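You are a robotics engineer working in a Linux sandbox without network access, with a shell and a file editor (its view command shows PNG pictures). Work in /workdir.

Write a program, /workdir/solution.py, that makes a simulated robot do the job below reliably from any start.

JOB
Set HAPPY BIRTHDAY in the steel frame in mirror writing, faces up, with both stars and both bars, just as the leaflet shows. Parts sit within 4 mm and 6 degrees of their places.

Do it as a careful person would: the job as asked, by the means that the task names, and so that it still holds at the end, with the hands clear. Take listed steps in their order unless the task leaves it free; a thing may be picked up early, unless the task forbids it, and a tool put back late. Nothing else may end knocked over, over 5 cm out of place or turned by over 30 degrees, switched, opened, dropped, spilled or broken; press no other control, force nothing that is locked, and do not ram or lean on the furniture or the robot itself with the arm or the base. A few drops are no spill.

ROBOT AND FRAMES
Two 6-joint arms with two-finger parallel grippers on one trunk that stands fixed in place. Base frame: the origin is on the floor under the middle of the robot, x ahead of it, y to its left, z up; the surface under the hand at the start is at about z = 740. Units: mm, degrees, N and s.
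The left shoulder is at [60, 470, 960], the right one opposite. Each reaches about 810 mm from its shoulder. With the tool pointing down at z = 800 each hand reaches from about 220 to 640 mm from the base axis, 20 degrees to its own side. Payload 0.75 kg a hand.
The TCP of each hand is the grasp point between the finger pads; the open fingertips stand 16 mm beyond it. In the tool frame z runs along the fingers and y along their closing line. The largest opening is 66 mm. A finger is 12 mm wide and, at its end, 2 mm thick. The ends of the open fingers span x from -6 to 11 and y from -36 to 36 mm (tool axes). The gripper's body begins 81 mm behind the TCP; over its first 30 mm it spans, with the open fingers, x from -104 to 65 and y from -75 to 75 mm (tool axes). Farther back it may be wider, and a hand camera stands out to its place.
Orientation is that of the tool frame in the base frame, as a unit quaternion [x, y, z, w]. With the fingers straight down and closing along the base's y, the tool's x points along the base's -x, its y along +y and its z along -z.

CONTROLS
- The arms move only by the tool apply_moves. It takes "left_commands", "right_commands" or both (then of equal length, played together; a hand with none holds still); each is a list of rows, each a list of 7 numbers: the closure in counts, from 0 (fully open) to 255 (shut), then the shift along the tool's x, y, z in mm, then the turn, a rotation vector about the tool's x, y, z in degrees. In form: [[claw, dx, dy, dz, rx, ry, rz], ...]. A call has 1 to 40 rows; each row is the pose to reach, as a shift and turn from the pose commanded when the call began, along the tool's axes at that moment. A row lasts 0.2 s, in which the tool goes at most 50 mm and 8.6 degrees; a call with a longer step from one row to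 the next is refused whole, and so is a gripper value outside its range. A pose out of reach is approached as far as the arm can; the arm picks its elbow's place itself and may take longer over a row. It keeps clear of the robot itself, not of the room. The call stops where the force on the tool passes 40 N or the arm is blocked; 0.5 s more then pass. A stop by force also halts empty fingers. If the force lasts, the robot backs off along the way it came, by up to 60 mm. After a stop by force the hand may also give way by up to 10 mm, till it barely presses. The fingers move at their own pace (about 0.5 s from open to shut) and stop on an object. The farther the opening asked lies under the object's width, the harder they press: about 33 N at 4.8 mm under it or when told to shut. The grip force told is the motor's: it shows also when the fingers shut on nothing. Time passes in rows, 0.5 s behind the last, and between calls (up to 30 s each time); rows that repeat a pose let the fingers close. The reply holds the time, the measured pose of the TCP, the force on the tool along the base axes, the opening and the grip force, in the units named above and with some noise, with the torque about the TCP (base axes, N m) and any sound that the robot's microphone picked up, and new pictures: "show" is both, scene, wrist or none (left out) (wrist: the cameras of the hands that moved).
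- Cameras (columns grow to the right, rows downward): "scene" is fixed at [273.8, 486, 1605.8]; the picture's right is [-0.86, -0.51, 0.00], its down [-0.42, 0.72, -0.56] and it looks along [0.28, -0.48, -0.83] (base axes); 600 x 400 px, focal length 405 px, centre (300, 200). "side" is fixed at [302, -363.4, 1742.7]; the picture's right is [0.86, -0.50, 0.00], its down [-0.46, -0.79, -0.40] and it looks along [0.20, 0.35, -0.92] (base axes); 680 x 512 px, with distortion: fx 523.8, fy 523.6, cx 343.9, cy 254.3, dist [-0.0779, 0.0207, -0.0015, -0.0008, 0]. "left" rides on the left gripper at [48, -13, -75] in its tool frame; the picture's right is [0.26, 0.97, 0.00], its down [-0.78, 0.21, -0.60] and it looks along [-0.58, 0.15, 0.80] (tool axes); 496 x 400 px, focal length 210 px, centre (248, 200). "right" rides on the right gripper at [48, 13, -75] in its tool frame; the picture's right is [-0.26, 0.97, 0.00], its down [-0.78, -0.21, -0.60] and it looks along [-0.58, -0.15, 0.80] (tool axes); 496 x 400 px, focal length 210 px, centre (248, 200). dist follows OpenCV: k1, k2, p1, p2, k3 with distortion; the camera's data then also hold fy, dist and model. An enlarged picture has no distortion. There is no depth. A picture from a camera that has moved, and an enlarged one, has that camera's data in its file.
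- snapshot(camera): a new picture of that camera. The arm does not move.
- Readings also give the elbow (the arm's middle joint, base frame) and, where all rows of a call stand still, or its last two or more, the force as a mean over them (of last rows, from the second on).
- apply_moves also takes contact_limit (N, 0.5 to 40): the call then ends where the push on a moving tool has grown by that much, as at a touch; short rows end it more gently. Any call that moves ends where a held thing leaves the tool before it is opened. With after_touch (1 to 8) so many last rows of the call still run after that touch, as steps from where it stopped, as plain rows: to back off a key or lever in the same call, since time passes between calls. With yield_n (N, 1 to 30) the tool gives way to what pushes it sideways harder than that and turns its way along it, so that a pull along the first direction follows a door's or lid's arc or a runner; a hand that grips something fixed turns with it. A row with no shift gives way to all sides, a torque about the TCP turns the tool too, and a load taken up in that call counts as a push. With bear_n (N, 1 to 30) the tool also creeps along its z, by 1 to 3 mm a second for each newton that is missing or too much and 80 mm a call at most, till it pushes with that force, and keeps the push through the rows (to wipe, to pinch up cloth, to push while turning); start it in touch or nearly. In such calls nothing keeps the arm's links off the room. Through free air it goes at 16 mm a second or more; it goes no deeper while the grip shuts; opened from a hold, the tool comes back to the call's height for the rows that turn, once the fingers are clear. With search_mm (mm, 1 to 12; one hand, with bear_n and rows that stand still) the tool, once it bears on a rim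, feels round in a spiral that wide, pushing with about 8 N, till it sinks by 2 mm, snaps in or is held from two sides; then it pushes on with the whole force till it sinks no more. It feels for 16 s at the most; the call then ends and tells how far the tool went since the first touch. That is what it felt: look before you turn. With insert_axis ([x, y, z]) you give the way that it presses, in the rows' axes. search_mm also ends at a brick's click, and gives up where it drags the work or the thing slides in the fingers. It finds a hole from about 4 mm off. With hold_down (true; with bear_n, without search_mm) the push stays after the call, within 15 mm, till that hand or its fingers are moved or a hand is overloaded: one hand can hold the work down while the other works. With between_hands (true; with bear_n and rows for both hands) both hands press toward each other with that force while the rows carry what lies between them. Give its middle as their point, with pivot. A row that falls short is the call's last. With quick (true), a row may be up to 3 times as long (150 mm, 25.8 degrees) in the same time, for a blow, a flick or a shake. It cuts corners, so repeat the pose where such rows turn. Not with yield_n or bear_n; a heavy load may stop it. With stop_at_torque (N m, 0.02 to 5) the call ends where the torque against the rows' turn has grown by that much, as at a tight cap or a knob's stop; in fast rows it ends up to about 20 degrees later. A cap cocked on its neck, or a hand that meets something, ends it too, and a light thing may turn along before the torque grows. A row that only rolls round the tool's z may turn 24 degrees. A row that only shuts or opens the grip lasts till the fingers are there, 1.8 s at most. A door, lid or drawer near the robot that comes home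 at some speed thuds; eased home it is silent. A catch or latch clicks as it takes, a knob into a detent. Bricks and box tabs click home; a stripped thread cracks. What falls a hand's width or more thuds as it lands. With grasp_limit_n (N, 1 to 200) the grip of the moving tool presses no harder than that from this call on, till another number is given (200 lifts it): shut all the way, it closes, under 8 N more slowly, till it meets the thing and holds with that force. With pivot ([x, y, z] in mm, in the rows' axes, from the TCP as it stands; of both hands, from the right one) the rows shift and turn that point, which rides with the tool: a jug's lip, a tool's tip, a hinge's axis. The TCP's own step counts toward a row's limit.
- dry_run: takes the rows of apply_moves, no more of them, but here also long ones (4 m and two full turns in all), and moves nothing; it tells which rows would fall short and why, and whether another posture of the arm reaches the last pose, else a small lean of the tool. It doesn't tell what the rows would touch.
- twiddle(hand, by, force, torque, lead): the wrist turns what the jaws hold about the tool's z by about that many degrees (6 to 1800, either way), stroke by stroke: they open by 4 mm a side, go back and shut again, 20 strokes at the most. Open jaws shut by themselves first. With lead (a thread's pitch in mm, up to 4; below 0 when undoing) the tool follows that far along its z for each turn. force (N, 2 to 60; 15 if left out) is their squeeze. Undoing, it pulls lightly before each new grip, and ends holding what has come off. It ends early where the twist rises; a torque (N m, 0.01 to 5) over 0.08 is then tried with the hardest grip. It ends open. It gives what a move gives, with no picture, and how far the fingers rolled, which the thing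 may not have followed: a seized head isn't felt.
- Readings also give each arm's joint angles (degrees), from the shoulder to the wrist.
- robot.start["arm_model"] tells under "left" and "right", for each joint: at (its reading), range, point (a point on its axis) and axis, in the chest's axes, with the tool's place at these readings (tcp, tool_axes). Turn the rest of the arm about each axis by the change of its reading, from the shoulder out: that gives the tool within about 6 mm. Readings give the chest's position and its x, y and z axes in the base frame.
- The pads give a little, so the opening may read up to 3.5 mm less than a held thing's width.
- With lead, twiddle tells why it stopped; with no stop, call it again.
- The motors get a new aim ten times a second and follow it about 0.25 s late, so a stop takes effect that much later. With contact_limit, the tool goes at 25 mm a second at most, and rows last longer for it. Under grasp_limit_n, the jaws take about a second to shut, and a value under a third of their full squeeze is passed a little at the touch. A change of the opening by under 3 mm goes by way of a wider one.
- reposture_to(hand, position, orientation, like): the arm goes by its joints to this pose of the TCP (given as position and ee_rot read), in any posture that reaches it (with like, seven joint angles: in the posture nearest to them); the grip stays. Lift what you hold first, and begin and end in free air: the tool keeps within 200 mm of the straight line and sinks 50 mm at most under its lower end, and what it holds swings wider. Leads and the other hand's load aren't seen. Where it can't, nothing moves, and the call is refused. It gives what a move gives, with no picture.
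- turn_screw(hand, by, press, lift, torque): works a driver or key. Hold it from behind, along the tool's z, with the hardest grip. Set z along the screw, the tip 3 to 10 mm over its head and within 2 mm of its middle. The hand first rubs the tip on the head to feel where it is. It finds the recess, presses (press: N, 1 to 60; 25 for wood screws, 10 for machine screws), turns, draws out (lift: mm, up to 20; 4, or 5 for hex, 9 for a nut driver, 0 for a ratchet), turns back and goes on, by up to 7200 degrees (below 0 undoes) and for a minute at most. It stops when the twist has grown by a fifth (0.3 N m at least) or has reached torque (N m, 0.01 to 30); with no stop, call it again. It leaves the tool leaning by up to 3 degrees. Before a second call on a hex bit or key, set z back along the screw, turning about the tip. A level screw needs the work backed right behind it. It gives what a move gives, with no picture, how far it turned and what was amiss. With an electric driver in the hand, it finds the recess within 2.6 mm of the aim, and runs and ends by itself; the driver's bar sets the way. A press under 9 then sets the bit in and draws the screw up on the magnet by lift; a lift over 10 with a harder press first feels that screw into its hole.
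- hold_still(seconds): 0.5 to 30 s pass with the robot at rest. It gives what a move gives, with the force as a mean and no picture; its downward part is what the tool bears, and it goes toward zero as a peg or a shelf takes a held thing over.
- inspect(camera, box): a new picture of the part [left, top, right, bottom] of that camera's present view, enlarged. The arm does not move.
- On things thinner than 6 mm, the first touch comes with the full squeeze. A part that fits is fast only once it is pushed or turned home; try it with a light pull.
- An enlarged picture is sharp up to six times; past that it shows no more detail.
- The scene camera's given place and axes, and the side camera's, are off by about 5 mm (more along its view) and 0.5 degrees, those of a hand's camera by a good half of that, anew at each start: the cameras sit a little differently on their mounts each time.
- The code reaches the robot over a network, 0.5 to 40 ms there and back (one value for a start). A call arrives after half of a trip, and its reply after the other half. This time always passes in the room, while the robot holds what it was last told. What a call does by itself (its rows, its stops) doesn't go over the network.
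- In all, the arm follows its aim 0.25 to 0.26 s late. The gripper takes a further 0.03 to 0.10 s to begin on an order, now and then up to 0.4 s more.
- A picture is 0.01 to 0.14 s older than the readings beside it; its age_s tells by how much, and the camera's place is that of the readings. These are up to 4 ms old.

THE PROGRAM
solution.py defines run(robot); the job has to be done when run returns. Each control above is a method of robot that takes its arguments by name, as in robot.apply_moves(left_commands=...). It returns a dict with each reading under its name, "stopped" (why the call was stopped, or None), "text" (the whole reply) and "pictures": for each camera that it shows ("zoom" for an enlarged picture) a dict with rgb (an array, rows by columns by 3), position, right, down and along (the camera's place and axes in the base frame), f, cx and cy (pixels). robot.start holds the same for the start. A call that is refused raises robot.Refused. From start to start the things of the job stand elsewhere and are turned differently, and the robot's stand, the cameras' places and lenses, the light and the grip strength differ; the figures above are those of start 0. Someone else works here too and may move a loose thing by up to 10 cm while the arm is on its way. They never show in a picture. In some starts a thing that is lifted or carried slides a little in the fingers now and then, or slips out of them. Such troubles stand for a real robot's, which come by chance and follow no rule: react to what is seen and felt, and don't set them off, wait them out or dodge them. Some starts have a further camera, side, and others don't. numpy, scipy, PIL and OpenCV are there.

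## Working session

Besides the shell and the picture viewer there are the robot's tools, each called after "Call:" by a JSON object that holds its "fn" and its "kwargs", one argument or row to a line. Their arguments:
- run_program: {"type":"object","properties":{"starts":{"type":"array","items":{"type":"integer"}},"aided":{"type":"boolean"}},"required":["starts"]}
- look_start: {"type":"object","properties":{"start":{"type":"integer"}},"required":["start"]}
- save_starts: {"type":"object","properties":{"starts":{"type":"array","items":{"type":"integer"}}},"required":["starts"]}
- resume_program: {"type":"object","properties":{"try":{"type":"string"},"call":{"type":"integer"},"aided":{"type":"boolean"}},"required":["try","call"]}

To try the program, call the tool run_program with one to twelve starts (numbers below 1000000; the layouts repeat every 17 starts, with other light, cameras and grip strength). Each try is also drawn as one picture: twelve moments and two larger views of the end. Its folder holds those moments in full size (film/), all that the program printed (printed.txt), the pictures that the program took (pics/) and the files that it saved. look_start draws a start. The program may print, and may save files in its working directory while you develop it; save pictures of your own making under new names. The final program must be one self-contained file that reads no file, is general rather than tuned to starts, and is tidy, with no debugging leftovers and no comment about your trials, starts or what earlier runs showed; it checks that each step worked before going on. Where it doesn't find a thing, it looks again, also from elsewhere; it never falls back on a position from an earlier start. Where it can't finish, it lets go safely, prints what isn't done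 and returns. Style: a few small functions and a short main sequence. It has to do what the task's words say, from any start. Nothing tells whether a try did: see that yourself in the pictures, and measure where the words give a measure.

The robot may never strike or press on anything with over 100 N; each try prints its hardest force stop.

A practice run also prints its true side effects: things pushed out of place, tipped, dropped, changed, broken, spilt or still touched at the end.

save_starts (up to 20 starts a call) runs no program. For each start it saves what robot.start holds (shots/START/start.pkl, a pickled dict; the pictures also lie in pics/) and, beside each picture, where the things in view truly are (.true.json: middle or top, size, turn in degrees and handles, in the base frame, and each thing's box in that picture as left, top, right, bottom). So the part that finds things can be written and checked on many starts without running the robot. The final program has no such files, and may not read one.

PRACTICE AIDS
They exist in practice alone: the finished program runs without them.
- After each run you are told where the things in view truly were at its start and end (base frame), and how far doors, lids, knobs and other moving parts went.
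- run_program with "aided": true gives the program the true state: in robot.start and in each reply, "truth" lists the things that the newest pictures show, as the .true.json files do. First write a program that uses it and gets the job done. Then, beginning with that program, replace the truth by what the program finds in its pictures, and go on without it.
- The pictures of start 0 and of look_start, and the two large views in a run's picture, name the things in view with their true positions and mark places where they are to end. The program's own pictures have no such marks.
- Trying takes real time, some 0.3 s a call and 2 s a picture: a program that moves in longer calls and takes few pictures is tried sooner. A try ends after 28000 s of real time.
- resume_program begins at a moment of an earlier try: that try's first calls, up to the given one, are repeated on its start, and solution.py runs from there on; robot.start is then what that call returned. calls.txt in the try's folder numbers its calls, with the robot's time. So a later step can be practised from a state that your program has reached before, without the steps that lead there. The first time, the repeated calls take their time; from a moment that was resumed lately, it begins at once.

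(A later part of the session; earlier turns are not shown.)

```bash
cd /workdir && ls && wc -l dev/*.py && cat dev/build.sh
```

```text
__pycache__
dev
pics
runs
shots
solution.py
start0
tmp
  111 dev/ba.py
   58 dev/base0.py
   34 dev/devlog.py
  243 dev/p1.py
  165 dev/p2.py
  170 dev/p3.py
  140 dev/p4.py
  209 dev/p5.py
   24 dev/tools.py
   14 dev/vt.py
   32 dev/x1.py
 1200 total
#!/bin/bash
# usage: build.sh dev [extra files] | build.sh final
cd /workdir/dev
mode=$1; shift
if [ "$mode" = final ]; then cat p1.py p2.py p3.py p4.py p5.py | grep -v '# DEV$' > ../solution.py
else cat p1.py devlog.py p2.py p3.py p4.py p5.py "$@" > ../solution.py; fi
python3 -m py_compile ../solution.py && wc -l ../solution.py
```

```bash
cd /workdir && cat dev/p1*.py
```

```text
"""Set HAPPY BIRTHDAY in the steel frame, in the order of the leaflet.

The frame is drawn to where both arms reach it. Each part is then found with a hand camera,
carried over, brought up against its neighbour and lowered along it. The arms' readings are
only good to some millimetres and degrees, so every look also corrects the hand's pose
against the type case or the frame. Units: mm and degrees. A thing's own axes: x to the right,
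y away from the reader, z up from the middle of its underside.
"""
import itertools
from functools import lru_cache

import cv2
import numpy as np
from scipy.ndimage import maximum_filter1d
from scipy.spatial.transform import Rotation

TABLE = 740.0
CASE_FLOOR, FRAME_FLOOR = TABLE + 8, TABLE + 10
INNER_X, INNER_Y, WALL, WALL_HEIGHT = 78.65, 45.1, 15.0, 13.0
DEPTH, BODY, RELIEF = 25.2, 20.0, 3.0
WIDTHS = {"A": 20.5, "B": 18.4, "D": 19.6, "E": 15.5, "H": 21.5, "I": 12.1, "N": 23.3, "P": 17.6,
          "R": 22.4, "T": 16.4, "Y": 24.3, "*": 26.9}
SIZES = {kind: (width, DEPTH, BODY) for kind, width in WIDTHS.items()}
SIZES.update(brown=(155.3, 17.5, 15.0), blue=(155.3, 19.5, 15.0))
KNOB_RADIUS, KNOB_TOP = 7.0, 39.0

# Weights on log red, green and blue in which a thing stands out from what lies round it.
INK = (-2.0, 0.0, 1.2)
RED = (3.0, -3.0, 0.0)
BLUE = (-1.0, 0.0, 1.0)
WOOD = (1.5, 0.0, -1.5)
STEEL = (-1.5, -2.5, 3.0)
DARK = (-0.3, -0.4, -0.3)


class Trouble(Exception):
    """A step that could not be done."""


# ---------------------------------------------------------------- poses

def pose(position=(0, 0, 0), rotation=np.eye(3)):
    result = np.eye(4)
    result[:3, :3], result[:3, 3] = rotation, position
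    return result


def shift(x=0.0, y=0.0, z=0.0):
    return pose((x, y, z))


def turn(axes, *angles):
    return pose(rotation=Rotation.from_euler(axes, angles if len(angles) > 1 else angles[0], degrees=True).as_matrix())


def twist(vector):
    """The pose for a shift and a rotation vector."""
    return pose(vector[:3], Rotation.from_rotvec(vector[3:], degrees=True).as_matrix())


def untwist(motion):
    return np.r_[motion[:3, 3], Rotation.from_matrix(motion[:3, :3]).as_rotvec(degrees=True)]


def inverse(place):
    return pose(-place[:3, :3].T @ place[:3, 3], place[:3, :3].T)


def carry(place, points):
    return np.asarray(points, float) @ place[:3, :3].T + place[:3, 3]


def upright(x, y, z, yaw):
    return shift(x, y, z) @ turn("z", yaw)


def yaw_of(place):
    return np.degrees(np.arctan2(place[1, 0], place[0, 0]))


def lean_of(place):
    return np.degrees(np.arccos(np.clip(place[2, 2], -1, 1)))


def wrap(angle, period=360):
    return (angle + period / 2) % period - period / 2


def difference(goal, place):
    """The shift and the turn, along the base axes, that take place to goal."""
    return untwist(pose(goal[:3, 3] - place[:3, 3], goal[:3, :3] @ place[:3, :3].T))


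def moved(place, step):
    """The pose after a shift and a turn about its own origin, along the base axes."""
    return pose(place[:3, 3] + step[:3], twist(step)[:3, :3] @ place[:3, :3])


# ---------------------------------------------------------------- shapes
# An outline has a row for each point on an edge: place (3), outward normal (3), direction of
# the edge (3), height of the side wall under it (1) and the colour weights of the thing (3).

def edge(start, end, outward, drop, colour, spacing=2.5):
    start, end = np.asarray(start, float), np.asarray(end, float)
    length = np.linalg.norm(end - start)
    count = max(2, int(length / spacing))
    points = start + np.outer((np.arange(count) + 0.5) / count, end - start)
    return np.c_[points, np.tile(np.r_[outward, (end - start) / length, drop, colour], (count, 1))]


def rectangle(left, right, near, far, top, drop, colour, hollow=False, spacing=2.5):
    corners = np.array([(left, near, top), (right, near, top), (right, far, top), (left, far, top)])[::-1 if hollow else 1]
    sides = np.roll(corners, -1, axis=0) - corners
    normals = np.cross(sides, (0, 0, 1)) / np.linalg.norm(sides, axis=1, keepdims=True)
    return np.vstack([edge(a, a + side, normal, drop, colour, spacing) for a, side, normal in zip(corners, sides, normals)])


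def placed(outline, place):
    rotation = place[:3, :3].T
    return np.c_[carry(place, outline[:, :3]), outline[:, 3:6] @ rotation, outline[:, 6:9] @ rotation, outline[:, 9:]]


def bowl(stem, left, top, bottom, radius):
    """The middle line of a stroke that runs from a stem round to the left and back."""
    quarter = np.radians(np.arange(90, 181, 10))
    arc = radius * np.c_[1 + np.cos(quarter), np.sin(quarter) - 1]
    return [(stem, top), *(arc + (left, top)), *(arc[::-1] * (1, -1) + (left, bottom)), (stem, bottom)]


def stem(x):
    return [(x, -13), (x, 13)]


def beam(y, left=-13, right=13):
    return [(left, y), (right, y)]


STROKES = {
    "A": [[(-8.3, -13), (0, 11), (8.3, -13)], beam(-4, -5, 5)],
    "B": [stem(6), bowl(6, -5.15, 9.25, 0.5, 4.37), bowl(6, -6, 0.5, -9.25, 4.87)],
    "D": [stem(6.6), bowl(6.6, -6.6, 9.25, -9.25, 6.1)],
    "E": [stem(4.55), beam(9.25), beam(-9.25), beam(0, -2.2)],
    "H": [stem(-7.55), stem(7.55), beam(0.2)],
    "I": [stem(0), beam(9.25), beam(-9.25)],
    "N": [stem(-8.5), stem(8.5), [(-8, -11), (8, 11)]],
    "P": [stem(5.55), bowl(5.55, -5.6, 9.25, -1.05, 5.15)],
    "R": [stem(8), bowl(8, -6.95, 9.25, -0.5, 4.87), [(0, -0.5), (-8.8, -13)]],
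    "T": [stem(0), beam(9.25)],
    "Y": [[(-10, 13), (0, -0.6), (10, 13)], [(0, -0.6), (0, -13)]],
}


@lru_cache(None)
def glyph(kind):
    """The raised face of a block as a mask of 32 by 32 mm, at 10 px a mm."""
    def pixels(points):
        return np.int32(np.round((np.array(points) * (10, -10) + 159.5) * 16))

    mask = np.zeros((320, 320), np.uint8)
    if kind == "*":
        angles, radii = np.radians(90 + 36 * np.arange(10)), np.tile([10.85, 4.93], 5)
        return cv2.fillPoly(mask, [pixels(np.c_[radii * np.cos(angles), radii * np.sin(angles) - 0.7])], 1, shift=4)
    cv2.polylines(mask, [pixels(stroke) for stroke in STROKES[kind]], False, 1, 34, shift=4)
    along = abs(np.arange(320) - 159.5) / 10
    return mask * np.uint8(np.outer(along < 11, along < WIDTHS[kind] / 2 - 1.45))


@lru_cache(None)
def glyph_outline(kind):
    rows = []
    for contour in cv2.findContours(glyph(kind), cv2.RETR_LIST, cv2.CHAIN_APPROX_NONE)[0]:
        corners = (cv2.approxPolyDP(contour, 1.5, True)[:, 0] - 159.5) / (10, -10)
        for start, end in zip(corners, np.roll(corners, -1, axis=0)):
            length = np.linalg.norm(end - start)
            if length > 1.5:
                outward = (end[1] - start[1]) / length, (start[0] - end[0]) / length, 0
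                rows.append(edge((*start, BODY + RELIEF), (*end, BODY + RELIEF), outward, RELIEF,
                                 RED if kind == "*" else INK, spacing=1.2))
    return np.vstack(rows)


def body_outline(kind):
    width, depth, height = SIZES[kind]
    colour = {"brown": RED, "blue": BLUE}.get(kind, WOOD)
    sides = rectangle(-width / 2, width / 2, -depth / 2, depth / 2, height, height, colour)
    if kind in WIDTHS:
        return sides
    ends = rectangle(-width / 2, width / 2, -depth / 2, depth / 2, height, height, colour, spacing=0.8)
    return np.vstack([sides, ends[ends[:, 3] != 0]])


def part_outline(kind):
    return glyph_outline(kind) if kind in WIDTHS else body_outline(kind)


def case_outline():
    """The compartments of a type case: their floors are lighter than the dividers round them."""
    columns, rows = [(-111.3, -37), (-33, 33), (37, 111.3)], [(2, 60), (-60, -2), (-127.2, -64)]
    cells = [(*column, *row) for column in columns for row in rows] + [(-111.3, 111.3, 64, 125.6)]
    outline = np.vstack([rectangle(*cell, 3.0, 3.0, RED, hollow=True, spacing=6) for cell in cells])
    rim = (abs(outline[:, 0]) > 111) | (abs(outline[:, 1]) > 125.5)
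    outline[rim, 2] = outline[rim, 9] = 7.2
    return outline


def rim_outline():
    return rectangle(-115, 115, -130.8, 129.2, 7.2, 15.2, WOOD, spacing=5)


def frame_outline():
    x, y = INNER_X, INNER_Y
    return np.vstack([rectangle(-x, x, -y, y, WALL_HEIGHT, WALL_HEIGHT, STEEL, hollow=True),
                      rectangle(-x - WALL, x + WALL, -y - WALL, y + WALL, WALL_HEIGHT, WALL_HEIGHT, STEEL)])


def solid(kind, place):
    """A part as a box that hides what lies behind it: its pose and two opposite corners."""
    width, depth, height = SIZES[kind]
    return place, np.array([-width / 2, -depth / 2, 0]), np.array([width / 2, depth / 2, height])


def walls(frame):
    x, y, top = INNER_X, INNER_Y, WALL_HEIGHT
    spans = [(-x - WALL, -y, -x, y), (x, -y, x + WALL, y), (-x, -y - WALL, x, -y), (-x, y, x, y + WALL)]
    return [(frame, np.array([a, b, 0]), np.array([c, d, top])) for a, b, c, d in spans]


def fingertip_outline(opening):
    """The edges of both fingers near their ends, from the point midway between the tips."""
    rows = []
    for side in (-1, 1):
        y = side * opening / 2
        rows += [edge((5, y, 0), (-5, y, 0), (0, -side * 0.5, 1), 0, DARK, 0.7),
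                 edge((-5, y, 0), (-9.6, y, -22), (-1, -side * 0.5, 0), 0, DARK, 1.5),
                 edge((5, y + side * 1.4, 0), (8.4, y + side * 10.6, -22), (0.5, side * 0.2, 0.5), 0, DARK, 1.5)]
    return np.vstack(rows)


FINGER = np.array([(x, y, z) for z, xs, ys in [(0, (-5, 5), (0, 1.5)), (-45, (-15, 12), (0, 21)), (-66, (-42, 22), (0, 32)),
                                             (-80, (-104, 22), (0, 45))]
                   for x in xs for y in ys], float)
```

```bash
cd /workdir && cat dev/p2*.py
```

```text
# ---------------------------------------------------------------- seeing

class View:
    """A picture with the pose of its camera and a mask of the pixels that the fingers cover."""

    def __init__(self, picture, correction=np.eye(4)):
        axes = np.stack([picture["right"], picture["down"], picture["along"]], axis=1)
        self.eye = correction @ pose(picture["position"], Rotation.from_matrix(axes).as_matrix())
        self.focal, self.centre = picture["f"], np.array([picture["cx"], picture["cy"]]) - 0.5
        rgb = np.float32(picture["rgb"])
        if picture.get("dist") is not None:
            lens = np.array([[self.focal, 0, self.centre[0]], [0, self.focal, self.centre[1]], [0, 0, 1]])
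            rgb = cv2.undistort(rgb, lens, np.asarray(picture["dist"], float))
        self.log = np.log(cv2.GaussianBlur(rgb, (0, 0), 0.8) + 25)
        self.covered = np.zeros(rgb.shape[:2], np.uint8)

    def pixels(self, points):
        local = carry(inverse(self.eye), points)
        return local[..., :2] / np.maximum(local[..., 2:], 1.0) * self.focal + self.centre

    def cover(self, points):
        hull = cv2.convexHull(np.int32(self.pixels(points)))
        cv2.fillConvexPoly(self.covered, hull, 1)
        cv2.polylines(self.covered, [hull], True, 1, 7)

    def shows(self, pixels):
        covered = cv2.remap(self.covered, np.float32(pixels), None, cv2.INTER_NEAREST, borderValue=1)
        return covered == 0

    def sample(self, pixels):
        return cv2.remap(self.log, np.float32(pixels), None, cv2.INTER_LINEAR, borderMode=cv2.BORDER_REPLICATE)

    def plan(self, place, half, scale):
        """The xy plane of a pose as seen from straight above, and where the picture shows it."""
        steps = (np.arange(2 * int(half * scale)) + 0.5) / scale - int(half * scale) / scale
        x, y = np.meshgrid(steps, -steps)
        pixels = self.pixels(carry(place, np.stack([x, y, 0 * x], axis=-1)))
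        return self.sample(pixels), self.shows(pixels)


def hidden(points, eye, solids):
    """Which points have a box between them and the camera."""
    result = np.zeros(len(points), bool)
    for place, low, high in solids:
        local = carry(inverse(place), points)
        rays = carry(inverse(place), eye) - local + 1e-9
        first, second = (low + 0.2 - local) / rays, (high - 0.2 - local) / rays
        enter, leave = np.minimum(first, second).max(axis=1), np.maximum(first, second).min(axis=1)
        result |= (enter < leave) & (leave > 0)
    return result


def contour(outline, eye):
    """Where a thing ends as seen from eye: at the foot of the side walls that face it, else at their top."""
    facing = np.sum(outline[:, 3:6] * (eye - outline[:, :3]), axis=1) > 0
    return outline[:, :3] + np.cross(outline[:, 6:9], outline[:, 3:6]) * (facing * outline[:, 9])[:, None]


def silhouette(view, outline, solids):
    """The visible points of an outline: places, pixels, outward normals in the picture, colours."""
    eye = view.eye[:3, 3]
    points = contour(outline, eye)
    pixels = view.pixels(points)
    along = view.pixels(points + outline[:, 6:9]) - pixels
    normals = along[:, ::-1] * (1, -1) / np.maximum(np.linalg.norm(along, axis=1, keepdims=True), 1e-6)
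    normals *= np.sign(np.sum(normals * (view.pixels(points + outline[:, 3:6]) - pixels), axis=1, keepdims=True))
    seen = view.shows(pixels[None])[0] & ~hidden(points + 0.5 * outline[:, 3:6], eye, solids)
    return points[seen], pixels[seen], normals[seen], outline[seen, 10:]


def edges_near(view, pixels, normals, colours, reach):
    """Across each point: how clear an edge of its colour lies at each pixel, and exactly where."""
    steps = np.arange(-reach - 2, reach + 3)
    across = pixels[:, None] + normals[:, None] * steps[:, None]
    along = (normals[:, ::-1] * (1, -1))[:, None]
    level = np.einsum("ijk,ik->ij", sum(view.sample(across + along * k) for k in (-1.5, 0, 1.5)) / 3, colours)
    fall = level[:, :-2] - level[:, 2:]
    before, middle, after = fall[:, :-2], fall[:, 1:-1], fall[:, 2:]
    peak = (middle > before) & (middle >= after) & (middle > 0.03) & view.shows(across[:, 2:-2])
    offsets = steps[2:-2] + peak * 0.5 * (before - after) / np.minimum(before - 2 * middle + after, -1e-6)
    return peak * middle ** 2 / (middle ** 2 + 0.15 ** 2), offsets


def best_guess(clearness, slopes, free):
    """The motion, in units of its spread, that lays most points on edges, by a narrowing random search."""
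    random, reach = np.random.default_rng(0), clearness.shape[1] // 2
    mean, cover, rows = np.zeros(6), np.diag(free * 1.3 ** 2), np.arange(len(slopes))
    for count in (3000, 800, 600, 400, 400):
        guesses = random.multivariate_normal(mean, cover, count)
        tolerance = np.sqrt(np.mean(np.sum(slopes @ cover * slopes, axis=1))) / 4
        blunt = maximum_filter1d(clearness, 2 * int(tolerance + 1) + 1, axis=1)
        scores = blunt[rows, np.clip(np.rint(guesses @ slopes.T).astype(int) + reach, 0, 2 * reach)].mean(axis=1)
        best = guesses[np.argsort(0.004 * np.sum(guesses ** 2, axis=1) - scores)[:20]]
        mean, cover = best[:8].mean(axis=0), 1.2 * np.cov(best.T) + 0.03 * cover
    return mean


def fit(view, outline, pivot, spread, solids=()):
    """Lay an outline on its edges in a picture.

    spread tells how far off it may be, as a shift and a turn in the axes of pivot. Returns the
    motion that brings it there and the share of its visible points that then lie on an edge.
    """
    spread, state, share = np.asarray(spread, float), np.zeros(6), 0.0
    for stage in range(4):
        motion = pivot @ twist(state * spread) @ inverse(pivot)
        points, pixels, normals, colours = silhouette(view, placed(outline, motion), solids)
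        if len(points) < 20:
            return np.eye(4), 0.0
        nudges = [pivot @ twist((state + step) * spread) @ inverse(motion @ pivot) for step in 0.01 * np.eye(6)]
        slopes = np.stack([np.sum((view.pixels(carry(m, points)) - pixels) * normals, axis=1) for m in nudges], 1) * 100
        doubt = np.sqrt(np.mean(np.sum(slopes ** 2, axis=1)))
        reach = int(np.clip(3.5 * doubt, 6, 120)) if stage == 0 else 8
        clearness, offsets = edges_near(view, pixels, normals, colours, reach)
        some = slice(None, None, 1 + len(points) // 400)
        step = best_guess(clearness[some], slopes[some], spread > 0) if stage == 0 else np.zeros(6)
        for blur in [(3, 2), (3, 2.2, 1.6), (1.6, 1.2), (1.1, 1.0, 0.9)][stage]:
            weights = clearness * np.exp(-0.5 * ((offsets - (slopes @ step)[:, None]) / blur) ** 2)
            total = weights.sum(axis=1)
            trust = slopes.T * total / (total + 0.15) / 2.0 ** 2
            targets = np.sum(weights * offsets, axis=1) / np.maximum(total, 1e-9)
            step = np.linalg.solve(trust @ slopes + np.eye(6), trust @ targets - state)
        state += step
        share = np.mean(np.any((clearness > 0.15) & (abs(offsets - (slopes @ step)[:, None]) < 1.6), axis=1))
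    return pivot @ twist(state * spread) @ inverse(pivot), share


def search(view, outline, around, half, yaws, scale, count=1):
    """The likeliest poses of a thing that stands within half of around, each with its score."""
    top, eye = outline[:, 2].max(), carry(inverse(around), view.eye[:3, 3])
    margin = int(np.linalg.norm(outline[:, :2], axis=1).max() * scale + 2 * outline[:, 9].max() * scale + 2)
    image, shown = view.plan(around @ shift(z=top), (int(half * scale) + margin + 0.01) / scale, scale)
    level = image @ np.float32(outline[0, 10:])
    fall = np.dstack([-cv2.Sobel(level, -1, 1, 0), cv2.Sobel(level, -1, 0, 1)]) / 4
    fall *= (cv2.erode(np.uint8(shown), None) / np.hypot(np.linalg.norm(fall, axis=2), 0.2))[..., None]
    scores = []
    for yaw in yaws:
        turned = placed(outline, turn("z", yaw))
        points = contour(turned, eye)
        flat = points[:, :2] + (eye - points)[:, :2] * (top - points[:, 2:]) / (eye[2] - points[:, 2:])
        cells = np.clip(np.rint(flat * (scale, -scale)).astype(int) + margin, 0, 2 * margin)
        template = np.zeros((2 * margin + 1, 2 * margin + 1, 2), np.float32)
        np.add.at(template, (cells[:, 1], cells[:, 0]), turned[:, 3:5] / len(cells))
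        scores.append(cv2.matchTemplate(fall, template, cv2.TM_CCORR))
    best, which, found = np.max(scores, axis=0), np.argmax(scores, axis=0), []
    for _ in range(count):
        _, score, _, (column, row) = cv2.minMaxLoc(best)
        x, y = (np.array([column, row]) + 0.5 - len(best) / 2) / (scale, -scale)
        found.append((around @ upright(x, y, 0, yaws[which[row, column]]), score))
        cv2.circle(best, (column, row), int(0.6 * margin), -1, -1)
    return found


def likeness(view, kind, place):
    """How well the face of a block at this pose matches the glyph of a kind, from -1 to 1."""
    image, shown = view.plan(place @ shift(z=BODY + RELIEF), 16, 2)
    along = abs(np.arange(64) - 31.5) / 2
    face = shown & np.outer(along < DEPTH / 2 - 0.5, along < WIDTHS[kind] / 2 - 0.5)
    model = cv2.GaussianBlur(cv2.resize(np.float32(glyph(kind)), (64, 64), interpolation=cv2.INTER_AREA), (0, 0), 1)
    level = image @ np.float32(RED if kind == "*" else INK)
    if face.sum() < 2.5 * DEPTH * WIDTHS[kind] or level[face].std() < 0.05:
        return 0.0
    return np.corrcoef(level[face], model[face])[0, 1]
```

```bash
cd /workdir && cat dev/p3*.py
```

```text
# ---------------------------------------------------------------- arms

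SIDES = {"left": 1, "right": -1}
LOWEST, HIGHEST = np.array([-170, -100, -52, -170, 5, -174]), np.array([170, 69.5, 84, 170, 124, 174])
FRICTION = np.array([0.56, 1.15, 0.75, 0.2, 0.2, 0.3])  # how far a joint's aim turns back before it follows
WIDEST = 66.0
CLEAR = TABLE + 58  # fingertips at this height carry a block over everything


def arm_pose(side, joints):
    return (shift(60, 470 * SIDES[side], 960) @ turn("ZY", *joints[:2]) @ shift(60, 0, 300) @ turn("y", joints[2])
            @ shift(300) @ turn("XYX", *joints[3:]) @ turn("y", 90) @ shift(z=200))


def arm_joints(side, tool):
    """The joint angles for a pose of the tool; out of reach, those of the stretched arm."""
    x, y, z = carry(tool, (0, 0, -200)) - (60, 470 * SIDES[side], 960)
    upper, span = np.hypot(60, 300), np.linalg.norm([x, y, z])
    rise = np.arctan2(z, np.hypot(x, y))
    near, far = np.arccos(np.clip([(span ** 2 + 3600) / (2 * upper * span), (span ** 2 - 3600) / (600 * span)], -1, 1))
    waist, shoulder, slope = np.degrees([np.arctan2(y, x), np.arctan2(300, 60) - rise - near, far - rise])
    wrist = inverse(turn("ZY", waist, slope)) @ tool @ turn("y", -90)
    return np.r_[waist, shoulder, slope - shoulder, Rotation.from_matrix(wrist[:3, :3]).as_euler("XYX", degrees=True)]


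def pointing(heading, pitch=0.0, roll=0.0):
    """Fingers down. At heading 0 they close along y, and the camera sits towards -x."""
    return turn("z", heading) @ turn("y", 180) @ turn("yx", pitch, roll)


def between(start, end, pace):
    """Poses along a straight line, at most pace apart and slowing down towards the end."""
    step = difference(end, start)
    rows = max(np.linalg.norm(step[:3]) / pace, np.linalg.norm(step[3:]) / 5.5, 0.5)
    count = int(np.ceil(rows + 0.5))
    shares = np.r_[np.arange(1, count) / (count - 0.6), 1.0]
    return [moved(start, step * share) for share in shares]


class Hand:
    """One arm. Poses are true ones, of the point midway between the fingertips unless said otherwise."""

    def __init__(self, robot, side):
        self.robot, self.side, self.sign = robot, side, SIDES[side]
        self.note(robot.start)
        self.command, self.opening = self.reading, WIDEST
        self.way, self.lag = np.zeros(6), np.zeros(6)
        self.aim = self.joints
        self.tips, self.tips_known = shift(4, 0, 16), False
        self.bias, self.biases = np.zeros(6), {}

    def note(self, reply):
        rotation = Rotation.from_quat(reply[self.side + "_ee_rot"]).as_matrix()
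        self.reading, self.width = pose(reply[self.side + "_position"], rotation), reply[self.side + "_width"]
        self.joints = arm_joints(self.side, self.reading)
        self.picture = (reply.get("pictures") or {}).get(self.side)
        self.force = np.array(reply[self.side + "_wrist_force"])  # DEV
        self.clock = reply["clock"]  # DEV
        self.truth = reply.get("truth")  # DEV

    @property
    def place(self):
        return moved(self.reading, self.bias) @ self.tips

    def joints_for(self, place):
        return arm_joints(self.side, moved(place @ inverse(self.tips), -self.bias))

    def reaches(self, place, margin=2.0):
        joints = self.joints_for(place)
        return bool(np.all(joints > LOWEST + margin) and np.all(joints < HIGHEST - margin))

    def send(self, commands, look=False, **options):
        """Play commanded poses of the tool. Tells whether they ran to their end."""
        claw = float(np.clip(255 * (1 - self.opening / WIDEST), 0, 255))
        for first in range(0, len(commands), 40):
            batch = commands[first:first + 40]
            rows = [[claw, *map(float, untwist(inverse(self.command) @ command))] for command in batch]
            show = "wrist" if look and first + 40 >= len(commands) else "none"
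            reply = self.robot.apply_moves(**{self.side + "_commands": rows}, show=show, **options)
            self.note(reply)
            self.command = batch[-1]
            if reply["stopped"]:
                log("  STOPPED", reply["stopped"])  # DEV
                self.command, self.aim = self.reading, self.joints
                self.way, self.lag = np.zeros(6), np.zeros(6)
                return False
        return True

    def follow(self, course, free=True, look=False):
        """Run through joint angles, each led by its friction. A free run also learns how they lag."""
        commands = []
        for joints in course:
            step = joints - self.aim
            way = np.where(abs(step) > 0.03, np.sign(step), self.way)
            change = (self.way - way) * FRICTION / 2
            self.way, self.lag = way, self.lag + change
            if not commands and change.any():
                commands.append(self.aim - self.lag)
            self.aim = np.where(abs(step) > 0.03, joints, self.aim)
            commands.append(self.aim - self.lag)
        commands = np.clip(commands + commands[-1:], LOWEST - (0, 0, 15, 0, 0, 0), HIGHEST)
        done = self.send([arm_pose(self.side, joints) for joints in commands], look)
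        if done and free:
            log("    ", self.side, "miss", difference(self.reading, arm_pose(self.side, self.aim)), "dq", self.joints - self.aim, "way", self.way, "t", self.clock)  # DEV
            record(self.side, self.joints, self.aim, commands[-1], self.way, len(course), self.clock)  # DEV
            self.aim, self.lag = self.joints, self.lag + 0.7 * (self.joints - commands[-1] - self.lag)
        return done

    def go(self, *places, pace=30.0, free=True, look=False):
        start, course = moved(arm_pose(self.side, self.aim), self.bias) @ self.tips, []
        for end in places:
            course += between(start, end, pace)
            start = end
        return self.follow([self.joints_for(place) for place in course], free, look)

    def travel(self, holder, goal, pace=35.0):
        """Go to a pose over a holder, by a way that stays above what stands on the table."""
        self.bias = self.biases.get(holder, self.bias)
        start, height = self.place, min(max(self.place[2, 3], CLEAR), max(goal[2, 3], CLEAR))
        stops = [shift(z=height - place[2, 3]) @ place for place in (start, goal) if place[2, 3] < height - 4]
        self.go(*stops, goal, pace=pace, look=True)

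    def withdraw(self, goal):
        self.go(shift(z=max(0.0, CLEAR + 40 - self.place[2, 3])) @ self.place, goal, pace=35)

    def settle(self, goal, sideways=1.2, height=1.0):
        """Work off what a move has left over."""
        for _ in range(5):
            miss = difference(goal, self.place)
            if np.hypot(*miss[:2]) < sideways and abs(miss[2]) < height and np.linalg.norm(miss[3:]) < 1.2:
                break
            self.go(goal)
        log("   settled", _, difference(goal, self.place))  # DEV

    def grip(self, opening, **options):
        self.opening = opening
        self.send([self.command] * 2, **options)

    def view(self, around=None, size=50.0):
        """The present picture of the hand's camera, or an enlarged one of size round a point."""
        if self.picture is None:
            self.note(self.robot.snapshot(camera=self.side))
        correction, picture = moved(self.reading, self.bias) @ inverse(self.reading), self.picture
        if around is not None:
            picture = enlarged(self.robot, self.side, View(picture, correction), around, size)
        view = View(picture, correction)
        for side in (-1, 1):
            view.cover(carry(self.place, (FINGER + (0, self.width / 2 + 1, 0)) * (1, side, 1)))
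        return view

    def find_tips(self):
        """The camera sits a little differently each time, so see where the open fingertips lie for it."""
        view = self.view()
        view.covered[:] = 0
        outline = placed(fingertip_outline(self.width + 0.7), self.place)
        motion, share = fit(view, outline, self.place, (3, 3, 3, 0.3, 0.3, 0.3))
        if share > 0.7:
            self.tips, self.tips_known = self.tips @ inverse(self.place) @ motion @ self.place, True
        log("tips", self.side, untwist(self.tips), share)  # DEV


def enlarged(robot, camera, view, around, size):
    rows, columns = view.covered.shape
    width = np.clip(size * view.focal / carry(inverse(view.eye), around)[2], columns / 6, columns)
    half = np.array([width, width * rows / columns]) / 2
    middle = np.clip(view.pixels(around), half, (columns, rows) - half)
    box = [int(value) for value in (*(middle - half), *(middle + half))]
    return robot.inspect(camera=camera, box=box)["pictures"]["zoom"]
```

```bash
cd /workdir && cat dev/p4*.py; cat dev/p5*.py; cat dev/devlog.py
```

```text
# ---------------------------------------------------------------- what lies on the table

class Holder:
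    """A type case or the frame. It is what a hand's pose is corrected against."""

    def __init__(self, name, outline, rim, around, yaws):
        self.name, self.outline, self.rim, self.around, self.yaws = name, outline, rim, around, yaws
        self.place = None


class Part:
    """A block or a bar, with its pose in the axes of the holder that it lies in or near."""

    def __init__(self, kind, holder, place):
        self.kind, self.holder, self.is_set = kind, holder, False
        self.place = place

    @property
    def place(self):
        return self.holder.place @ self.local

    @place.setter
    def place(self, place):
        self.local = inverse(self.holder.place) @ place


class Bench:
    """The robot's two hands and what it knows of the things on the table."""

    def __init__(self, robot):
        self.robot, self.parts = robot, []
        self.hands = {side: Hand(robot, side) for side in SIDES}
        self.frame = Holder("frame", frame_outline(), frame_outline(), upright(450, 0, FRAME_FLOOR, -90), range(-88, 90, 4))
        self.cases = {side: Holder(side + " case", case_outline(), rim_outline(), upright(520, 270 * sign, CASE_FLOOR, -90),
                                   range(-45, 46, 3)) for side, sign in SIDES.items()}

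    def solids(self, but=None):
        boxes = [solid(part.kind, part.place) for part in self.parts if part is not but]
        return boxes + (walls(self.frame.place) if self.frame.place is not None else [])

    def overviews(self):
        """Views of the whole table, from ever other places."""
        fixed = [name for name in ("scene", "side") if name in self.robot.start["pictures"]]
        for x, y, z, heading in ((320, 430, 960, 25), (330, 200, 1020, 0), (400, 330, 1000, 60)):
            for hand in self.hands.values():
                hand.withdraw(shift(x, y * hand.sign, z) @ pointing(heading * hand.sign))
            yield [View(self.robot.snapshot(camera=name)["pictures"][name]) for name in fixed]
            yield [hand.view() for hand in self.hands.values()]

    def locate(self, holder, views=None):
        """Find a holder roughly."""
        for views in itertools.chain([views] if views else [], self.overviews()):
            found = [search(view, holder.rim, holder.around, 250, holder.yaws, 0.3)[0] for view in views]
            place, score = max(found, key=lambda item: item[1])
            log("locate", holder.name, brief(place), score)  # DEV
            if score > 0.6:
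                holder.place = place
                return
        raise Trouble(f"the {holder.name} was not found")

    def align(self, hand, holder, extra=()):
        """Correct the hand's pose by how it sees the holder. Tells whether the holder was there."""
        before, solids = hand.bias, [*self.solids(), *extra]
        inside = [placed(glyph_outline(part.kind)[::3], part.place) for part in self.parts
                  if part.is_set and part.holder is holder and part.kind in WIDTHS]
        outline = np.vstack([placed(holder.outline, holder.place), *inside])
        first = (2.5, 2.5, 1.2, 0.7, 0.7, 0.7) if holder in hand.biases else (8, 8, 5, 3, 3, 3)
        for spread in (first, (1.2, 1.2, 0.8, 0.4, 0.4, 0.4)):
            motion, share = fit(hand.view(), outline, hand.place, spread, solids)
            hand.bias = difference(inverse(motion) @ moved(hand.reading, hand.bias), hand.reading)
        log("  align", hand.side, holder.name, hand.bias, share)  # DEV
        show(holder.name[:5], hand.view(), outline, solids=solids)  # DEV
        if share < 0.7:
            hand.bias = before
            return False
        hand.biases[holder] = hand.bias
        return True

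    def refind(self, hand, holder):
        """Take the holder's place from the hand's picture. Tells whether the holder was in it."""
        expected, planar = holder.place, [0, 1, 5]
        holder.place, before = search(hand.view(), holder.rim, expected, 130, range(-45, 46, 3), 0.3)[0][0], hand.bias
        for each in self.hands.values():
            each.biases.pop(holder, None)
        if not self.align(hand, holder):
            holder.place = expected
            return False
        seen = inverse(hand.place) @ holder.place
        hand.bias[planar] = before[planar]
        seen = hand.place @ seen
        holder.place = upright(*seen[:2, 3], expected[2, 3], yaw_of(seen))
        log("refound", holder.name, brief(holder.place))  # DEV
        return True

    def visit(self, hand, holder, local, extra=lambda: ()):
        """Take the hand to a pose over a holder and align it there, wherever the holder has got to."""
        for _ in range(6):
            expected = holder.place
            hand.travel(holder, expected @ local)
            if not hand.tips_known:
                hand.find_tips()
            if any(holder in each.biases for each in self.hands.values()) and self.align(hand, holder, extra()):
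                return
            if not self.refind(hand, holder):
                self.locate(holder)
            elif np.linalg.norm(holder.place[:2, 3] - expected[:2, 3]) < 20:
                return
        raise Trouble(f"the {hand.side} hand does not see the {holder.name}")

    def read(self, view, holder, around, half, yaws):
        """Add the blocks that a view shows near a pose, each as the kind that it is most like."""
        seen = []
        for kind in WIDTHS:
            for place, score in search(view, glyph_outline(kind), around, half, yaws, 1.2, 3):
                if score > 0.45 and view.plan(place @ shift(z=BODY), 15, 1)[1].all():
                    seen.append((likeness(view, kind, place) + 0.3 * score, kind, place))
        for score, kind, place in sorted(seen, key=lambda item: -item[0]):
            if score > 1.02 and all(np.linalg.norm(part.place[:2, 3] - place[:2, 3]) > 14 for part in self.parts):
                self.parts.append(Part(kind, holder, place))
                log("  read", kind, brief(self.parts[-1].local), score)  # DEV

    def spot_bars(self, view, holder, around, half, yaws):
        for kind in {"brown", "blue"} - {part.kind for part in self.parts}:
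            place, score = search(view, body_outline(kind), around, half, yaws, 0.7)[0]
            motion, share = fit(view, placed(body_outline(kind), place), place, (2, 2, 0, 0, 0, 2))
            log("  bar", kind, brief(inverse(holder.place) @ motion @ place), score, share)  # DEV
            if score > 0.55 and share > 0.8:
                self.parts.append(Part(kind, holder, motion @ place))

    def take_stock(self, hand):
        case = self.cases[hand.side]
        for y in (-60, 0, 70):
            self.visit(hand, case, shift(hand.sign * 10, y - 20, 135) @ pointing(90 + 90 * hand.sign, 20))
            middle = case.place @ shift(0, y)
            view = hand.view(middle[:3, 3], 270)
            show("stock", view)  # DEV
            self.read(view, case, middle, 100, (-8, 0, 8))
        self.spot_bars(hand.view(), case, case.place @ shift(0, 90), 40, range(-12, 13, 3))


# ---------------------------------------------------------------- the job

ROWS = {"far": "*YPPAH*", "near": "YADHTRIB"}
BITE = 8.5  # how far the fingertips reach down a block


def within_reach(hand, place, grip):
    """The grip on a thing, leaning forward no more than the arm needs to reach it from above."""
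    for lean in range(0, 32, 2):
        grasp = place @ grip(lean)
        if hand.reaches(grasp) and hand.reaches(shift(z=35) @ grasp):
            return grip(lean)
    raise Trouble("a part lies out of reach")


def fetch_frame(bench):
    """Pinch the frame's near wall and draw the frame out from between the cases."""
    hand, frame = bench.hands["right"], bench.frame

    def grip(lean):
        return shift(0, -INNER_Y - WALL / 2, WALL_HEIGHT - 9) @ pointing(0, 20, -lean)

    hand.opening = 66
    bench.visit(hand, frame, shift(z=90) @ within_reach(hand, frame.place, grip))
    hand.opening = 42
    bench.visit(hand, frame, shift(z=35) @ within_reach(hand, frame.place, grip))
    grasp = frame.place @ within_reach(hand, frame.place, grip)
    hand.go(grasp, pace=15)
    hand.settle(grasp, 2, 1.5)
    hand.grip(0, grasp_limit_n=200)
    log("pinch", hand.width)  # DEV
    lane = np.mean([case.place[1, 3] for case in bench.cases.values()])
    height, goal, aim = hand.place[2, 3], np.array([265.0, lane]), hand.place[:2, 3]
    held = inverse(hand.place) @ frame.place
    for _ in range(30):
        here = hand.place[:2, 3]
        if here[0] < goal[0] + 8:
            break
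        ahead = np.array([max(here[0] - 90, goal[0] - 30), lane]) - here
        lead = aim - here + ahead * min(1, 30 / np.linalg.norm(ahead), (here[0] - goal[0]) / np.linalg.norm(ahead))
        aim = here + lead * min(1, 95 / np.linalg.norm(lead))
        yaw = -90 + (yaw_of(frame.place) + 90) * np.exp((here[0] - grasp[0, 3]) / 120)
        end = within_reach(hand, upright(*aim, height + 12, yaw), lambda lean: pointing(0, 20, -lean))
        if not hand.go(upright(*aim, height + 12, yaw) @ end, pace=10, free=False):
            aim = hand.place[:2, 3]
        log("drag", aim, brief(hand.place), hand.width, hand.force)  # DEV
    for _ in range(2):
        hand.go(shift(z=height - hand.place[2, 3]) @ hand.place, free=False)
    hand.grip(42)
    frame.place = upright(*hand.place[:2, 3], FRAME_FLOOR, -90) @ shift(0, INNER_Y + WALL / 2)
    hand.biases.pop(frame)
    hand.opening = 66
    bench.visit(hand, frame, shift(0, -20, 100) @ pointing(0, 15))
    log("frame at", brief(frame.place))  # DEV


def grip_on(kind, hand, lean=0.0):
    """The pose of the fingertips in the axes of a part that they hold."""
    if kind == "blue":
        return shift(z=KNOB_TOP - 13) @ pointing(90, -10 - lean)
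    along = -hand.sign * (18 if kind == "brown" else 1.5)
    bite = 7 if kind == "brown" else BITE
    return shift(along, 0, SIZES[kind][2] - bite) @ pointing(90 + 90 * hand.sign, 15, hand.sign * lean)


def measure(view, kind, place, spread, solids=()):
    """The pose of a part that is expected at place, and how sure that is."""
    pivot = place @ shift(z=SIZES[kind][2])
    motion, share = fit(view, placed(part_outline(kind), place), pivot, spread, solids)
    show(kind, view, placed(part_outline(kind), motion @ place), solids=solids)  # DEV
    log("  measure", kind, untwist(inverse(pivot) @ motion @ pivot), share, likeness(view, kind, motion @ place) if kind in WIDTHS else "")  # DEV
    return motion @ place, share


def pick(bench, hand, part):
    kind = part.kind
    hand.opening = 44
    grip = within_reach(hand, part.place, lambda lean: grip_on(kind, hand, lean))
    bench.visit(hand, part.holder, part.local @ shift(z=35) @ grip)
    part.place, share = measure(hand.view(), kind, part.place, (3, 3, 0, 0, 0, 4), bench.solids(but=part))
    if share < 0.75:
        raise Trouble("part is gone")
    grasp = part.place @ grip
    hand.go(grasp, pace=15)
    hand.settle(grasp, 1.5, 1.0)
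    nominal = grip if kind == "blue" else grip_on(kind, hand)
    off = (inverse(part.place) @ hand.place - nominal)[:3, 3] * ((0, 1, 1) if kind == "blue" else (1, 0, 1))
    hand.grip(0, grasp_limit_n=200)
    log("gripped", kind, hand.width, off)  # DEV
    bench.parts.remove(part)
    if hand.width < 8:
        raise Trouble("missed")
    return inverse(shift(*off) @ nominal)


def lay(bench, hand, kind, held, x, y, toward, tight):
    frame = bench.frame
    start = shift(x - 5 * toward, y - (0 if kind == "brown" else 5))
    bench.visit(hand, frame, start @ shift(z=34) @ inverse(held), lambda: [solid(kind, hand.place @ held)])
    log("carried", hand.width)  # DEV
    view = hand.view(carry(hand.place @ held, (0, 0, BODY)), 60) if kind in WIDTHS else hand.view()
    place, share = measure(view, kind, hand.place @ held, (2, 1, 1.2, 0.7, 1, 1.5))
    if share < 0.75 or hand.width < 8:
        raise Trouble("part is lost")
    held = inverse(hand.place) @ place

    def tips(local):
        return frame.place @ local @ inverse(held)

    def where():
        at = brief(inverse(frame.place) @ hand.place @ held)
        return at, truly(hand, at)

    log("  hover", *where())  # DEV
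    under = {"brown": 0, "blue": 0}.get(kind, WALL_HEIGHT if y > 0 else SIZES["brown"][2])
    lowest = max(-1.0, under + 2 - inverse(held)[2, 3])
    middle = lowest / 2 + 7
    height = 16.5 if tight else middle
    hand.settle(tips(start @ shift(z=29)), 2.5, 6)
    hand.go(tips(start @ shift(z=height)), pace=10)
    hand.settle(tips(start @ shift(z=height)), 1.8, 1.2)
    log("  lowered", *where(), "for", x, y, height)  # DEV
    pressed = shift(x + 4 * toward, y + (0 if kind == "brown" else 4))
    if kind not in WIDTHS:
        dip = shift(z=11) @ turn("y", 5 * toward)
        before = shift(start[0, 3], pressed[1, 3])
        hand.go(tips(before @ shift(z=height)), tips(before @ dip), tips(pressed @ dip), pace=4, free=False)
    elif tight:
        beside = shift(pressed[0, 3], start[1, 3])
        hand.go(tips(beside @ shift(z=height)), tips(beside @ shift(z=middle)), pace=4, free=False)
    else:
        hand.go(tips(shift(start[0, 3], pressed[1, 3], height)), tips(pressed @ shift(z=height)), pace=4, free=False)
    log("  slid", *where(), hand.force)  # DEV
    hand.go(tips(pressed @ shift(z=lowest)), pace=4, free=False)
    log("  down", *where(), hand.force, lowest)  # DEV
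    if (inverse(frame.place) @ hand.place @ held)[2, 3] > lowest + 6:
        raise Trouble("not down")
    hand.grip(hand.width + (13 if kind != "brown" else 9))
    hand.go(tips(shift(x, y, lowest + 6)), tips(shift(x, y, 34)), pace=12, look=True)
    part = Part(kind, frame, frame.place @ shift(x, y))
    bench.parts.append(part)
    bench.align(hand, frame)
    part.place, share = measure(hand.view(), kind, part.place, (2, 2, 0, 0, 0, 3), bench.solids(but=part))
    part.is_set = True
    log("SET", kind, brief(part.local)[[0, 1, 5]], "for", x, y, share, "t", hand.clock, truly(hand, brief(part.local)))  # DEV
    if share < 0.7 and kind in WIDTHS:
        raise Trouble("not set")
    return part


def fetch(bench, kind):
    part = next(part for part in bench.parts if part.kind == kind and not part.is_set)
    hand = bench.hands["left" if part.place[1, 3] > bench.frame.place[1, 3] else "right"]
    for other in bench.hands.values():
        if other is not hand and other.sign * other.place[1, 3] < 200:
            other.withdraw(shift(400, 330 * other.sign, 880) @ pointing(90 * other.sign, 15))
    return hand, pick(bench, hand, part)


def set_row(bench, kinds, y, toward):
    end = toward * INNER_X
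    for index, kind in enumerate(kinds):
        hand, held = fetch(bench, kind)
        lay(bench, hand, kind, held, end - toward * WIDTHS[kind] / 2, y, toward, index == len(kinds) - 1)
        end -= toward * WIDTHS[kind]


def push_bar(bench, hand, bar, y):
    frame = bench.frame
    grip = pointing(90 + 90 * hand.sign, 15)
    start = frame.place @ shift(0, bar.local[1, 3] - SIZES[bar.kind][1] / 2 - 12, 6) @ grip
    hand.opening = 1
    hand.go(shift(z=30) @ start, start, pace=15)
    hand.settle(start, 2, 1.5)
    hand.go(frame.place @ shift(0, y - SIZES[bar.kind][1] / 2 - 5 + 8, 6) @ grip, pace=4, free=False)
    log("pushed", brief(inverse(frame.place) @ hand.place))  # DEV
    hand.go(start, shift(z=60) @ start, pace=15)
    hand.opening = 66
    bench.visit(hand, frame, shift(0, 0, 90) @ grip)
    bar.place, share = measure(hand.view(), bar.kind, frame.place @ shift(0, y), (1, 3, 0, 0, 0, 2), bench.solids(but=bar))


def run(robot):
    try:
        job(robot)
    except Trouble as trouble:
        print("Not done:", trouble)


def job(robot):
    bench = Bench(robot)
    views = [View(robot.start["pictures"][name]) for name in ("scene", "side") if name in robot.start["pictures"]]
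    for holder in (bench.frame, *bench.cases.values()):
        bench.locate(holder, views)
    for hand in bench.hands.values():
        bench.take_stock(hand)
    fetch_frame(bench)
    far = INNER_Y - DEPTH / 2
    set_row(bench, ROWS["far"], far, -1)
    hand, held = fetch(bench, "brown")
    brown = INNER_Y - DEPTH - SIZES["brown"][1] / 2
    bar = lay(bench, hand, "brown", held, 0, brown - 15, 1, True)
    push_bar(bench, hand, bar, brown)
    near = far - DEPTH - SIZES["brown"][1]
    set_row(bench, ROWS["near"][::-1], near, 1)
    hand, held = fetch(bench, "blue")
    lay(bench, hand, "blue", held, 0, near - DEPTH / 2 - SIZES["blue"][1] / 2, 1, True)
    for hand in bench.hands.values():
        hand.withdraw(shift(350, 350 * hand.sign, 900) @ pointing(90 * hand.sign, 15))
import time as _time, pickle as _pickle
np.set_printoptions(precision=2, suppress=True, linewidth=220)
_LOG = open("log.txt", "w")
_COUNT = [0]
def log(*a):
    print(*[round(float(x), 2) if isinstance(x, (float, np.floating)) else x for x in a], file=_LOG, flush=True)
def show(tag, view, *outlines, solids=()):
    im = np.clip(np.exp(view.log) - 25, 0, 255).astype(np.uint8)
    cv2.drawContours(im, cv2.findContours(view.covered, cv2.RETR_LIST, cv2.CHAIN_APPROX_NONE)[0], -1, (255, 0, 255), 1)
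    for o, col in zip(outlines, itertools.cycle([(0, 255, 0), (0, 255, 255), (255, 255, 0)])):
        for u in silhouette(view, o, solids)[1]:
            cv2.circle(im, (int(u[0] * 16), int(u[1] * 16)), 10, col, -1, cv2.LINE_AA, 4)
    _COUNT[0] += 1
    name = f"v{_COUNT[0]:03d}_{tag.replace('*', 'star')}"
    cv2.putText(im, name, (4, 14), 0, 0.5, (255, 255, 255), 1, cv2.LINE_AA)
    cv2.imwrite(name + ".jpg", np.ascontiguousarray(im[..., ::-1]), [1, 88])
    log("   [", name, "]")
def brief(place):
    return np.r_[place[:3, 3], Rotation.from_matrix(place[:3, :3]).as_euler("xyz", degrees=True)]


def record(*a):
    with open("moves.pkl", "ab") as f: _pickle.dump(a, f)
def truly(hand, near):
    things = hand.truth["things"] if isinstance(hand.truth, dict) else hand.truth
    fr = [t for t in things or [] if "frame" in t["name"]]
    if not fr: return ""
    F = upright(*fr[0]["centre"][:2], 750, fr[0]["yaw"])
    rest = [(carry(inverse(F), t["centre"]) - (0, 0, 11.5), t) for t in things if t is not fr[0]]
    if not rest: return ""
    p, t = min(rest, key=lambda x: np.linalg.norm(x[0] - near[:3]))
    return f"TRUE {t['name'][-3:]} {p} {t['yaw'] - fr[0]['yaw']} {t['tilt']}"
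```

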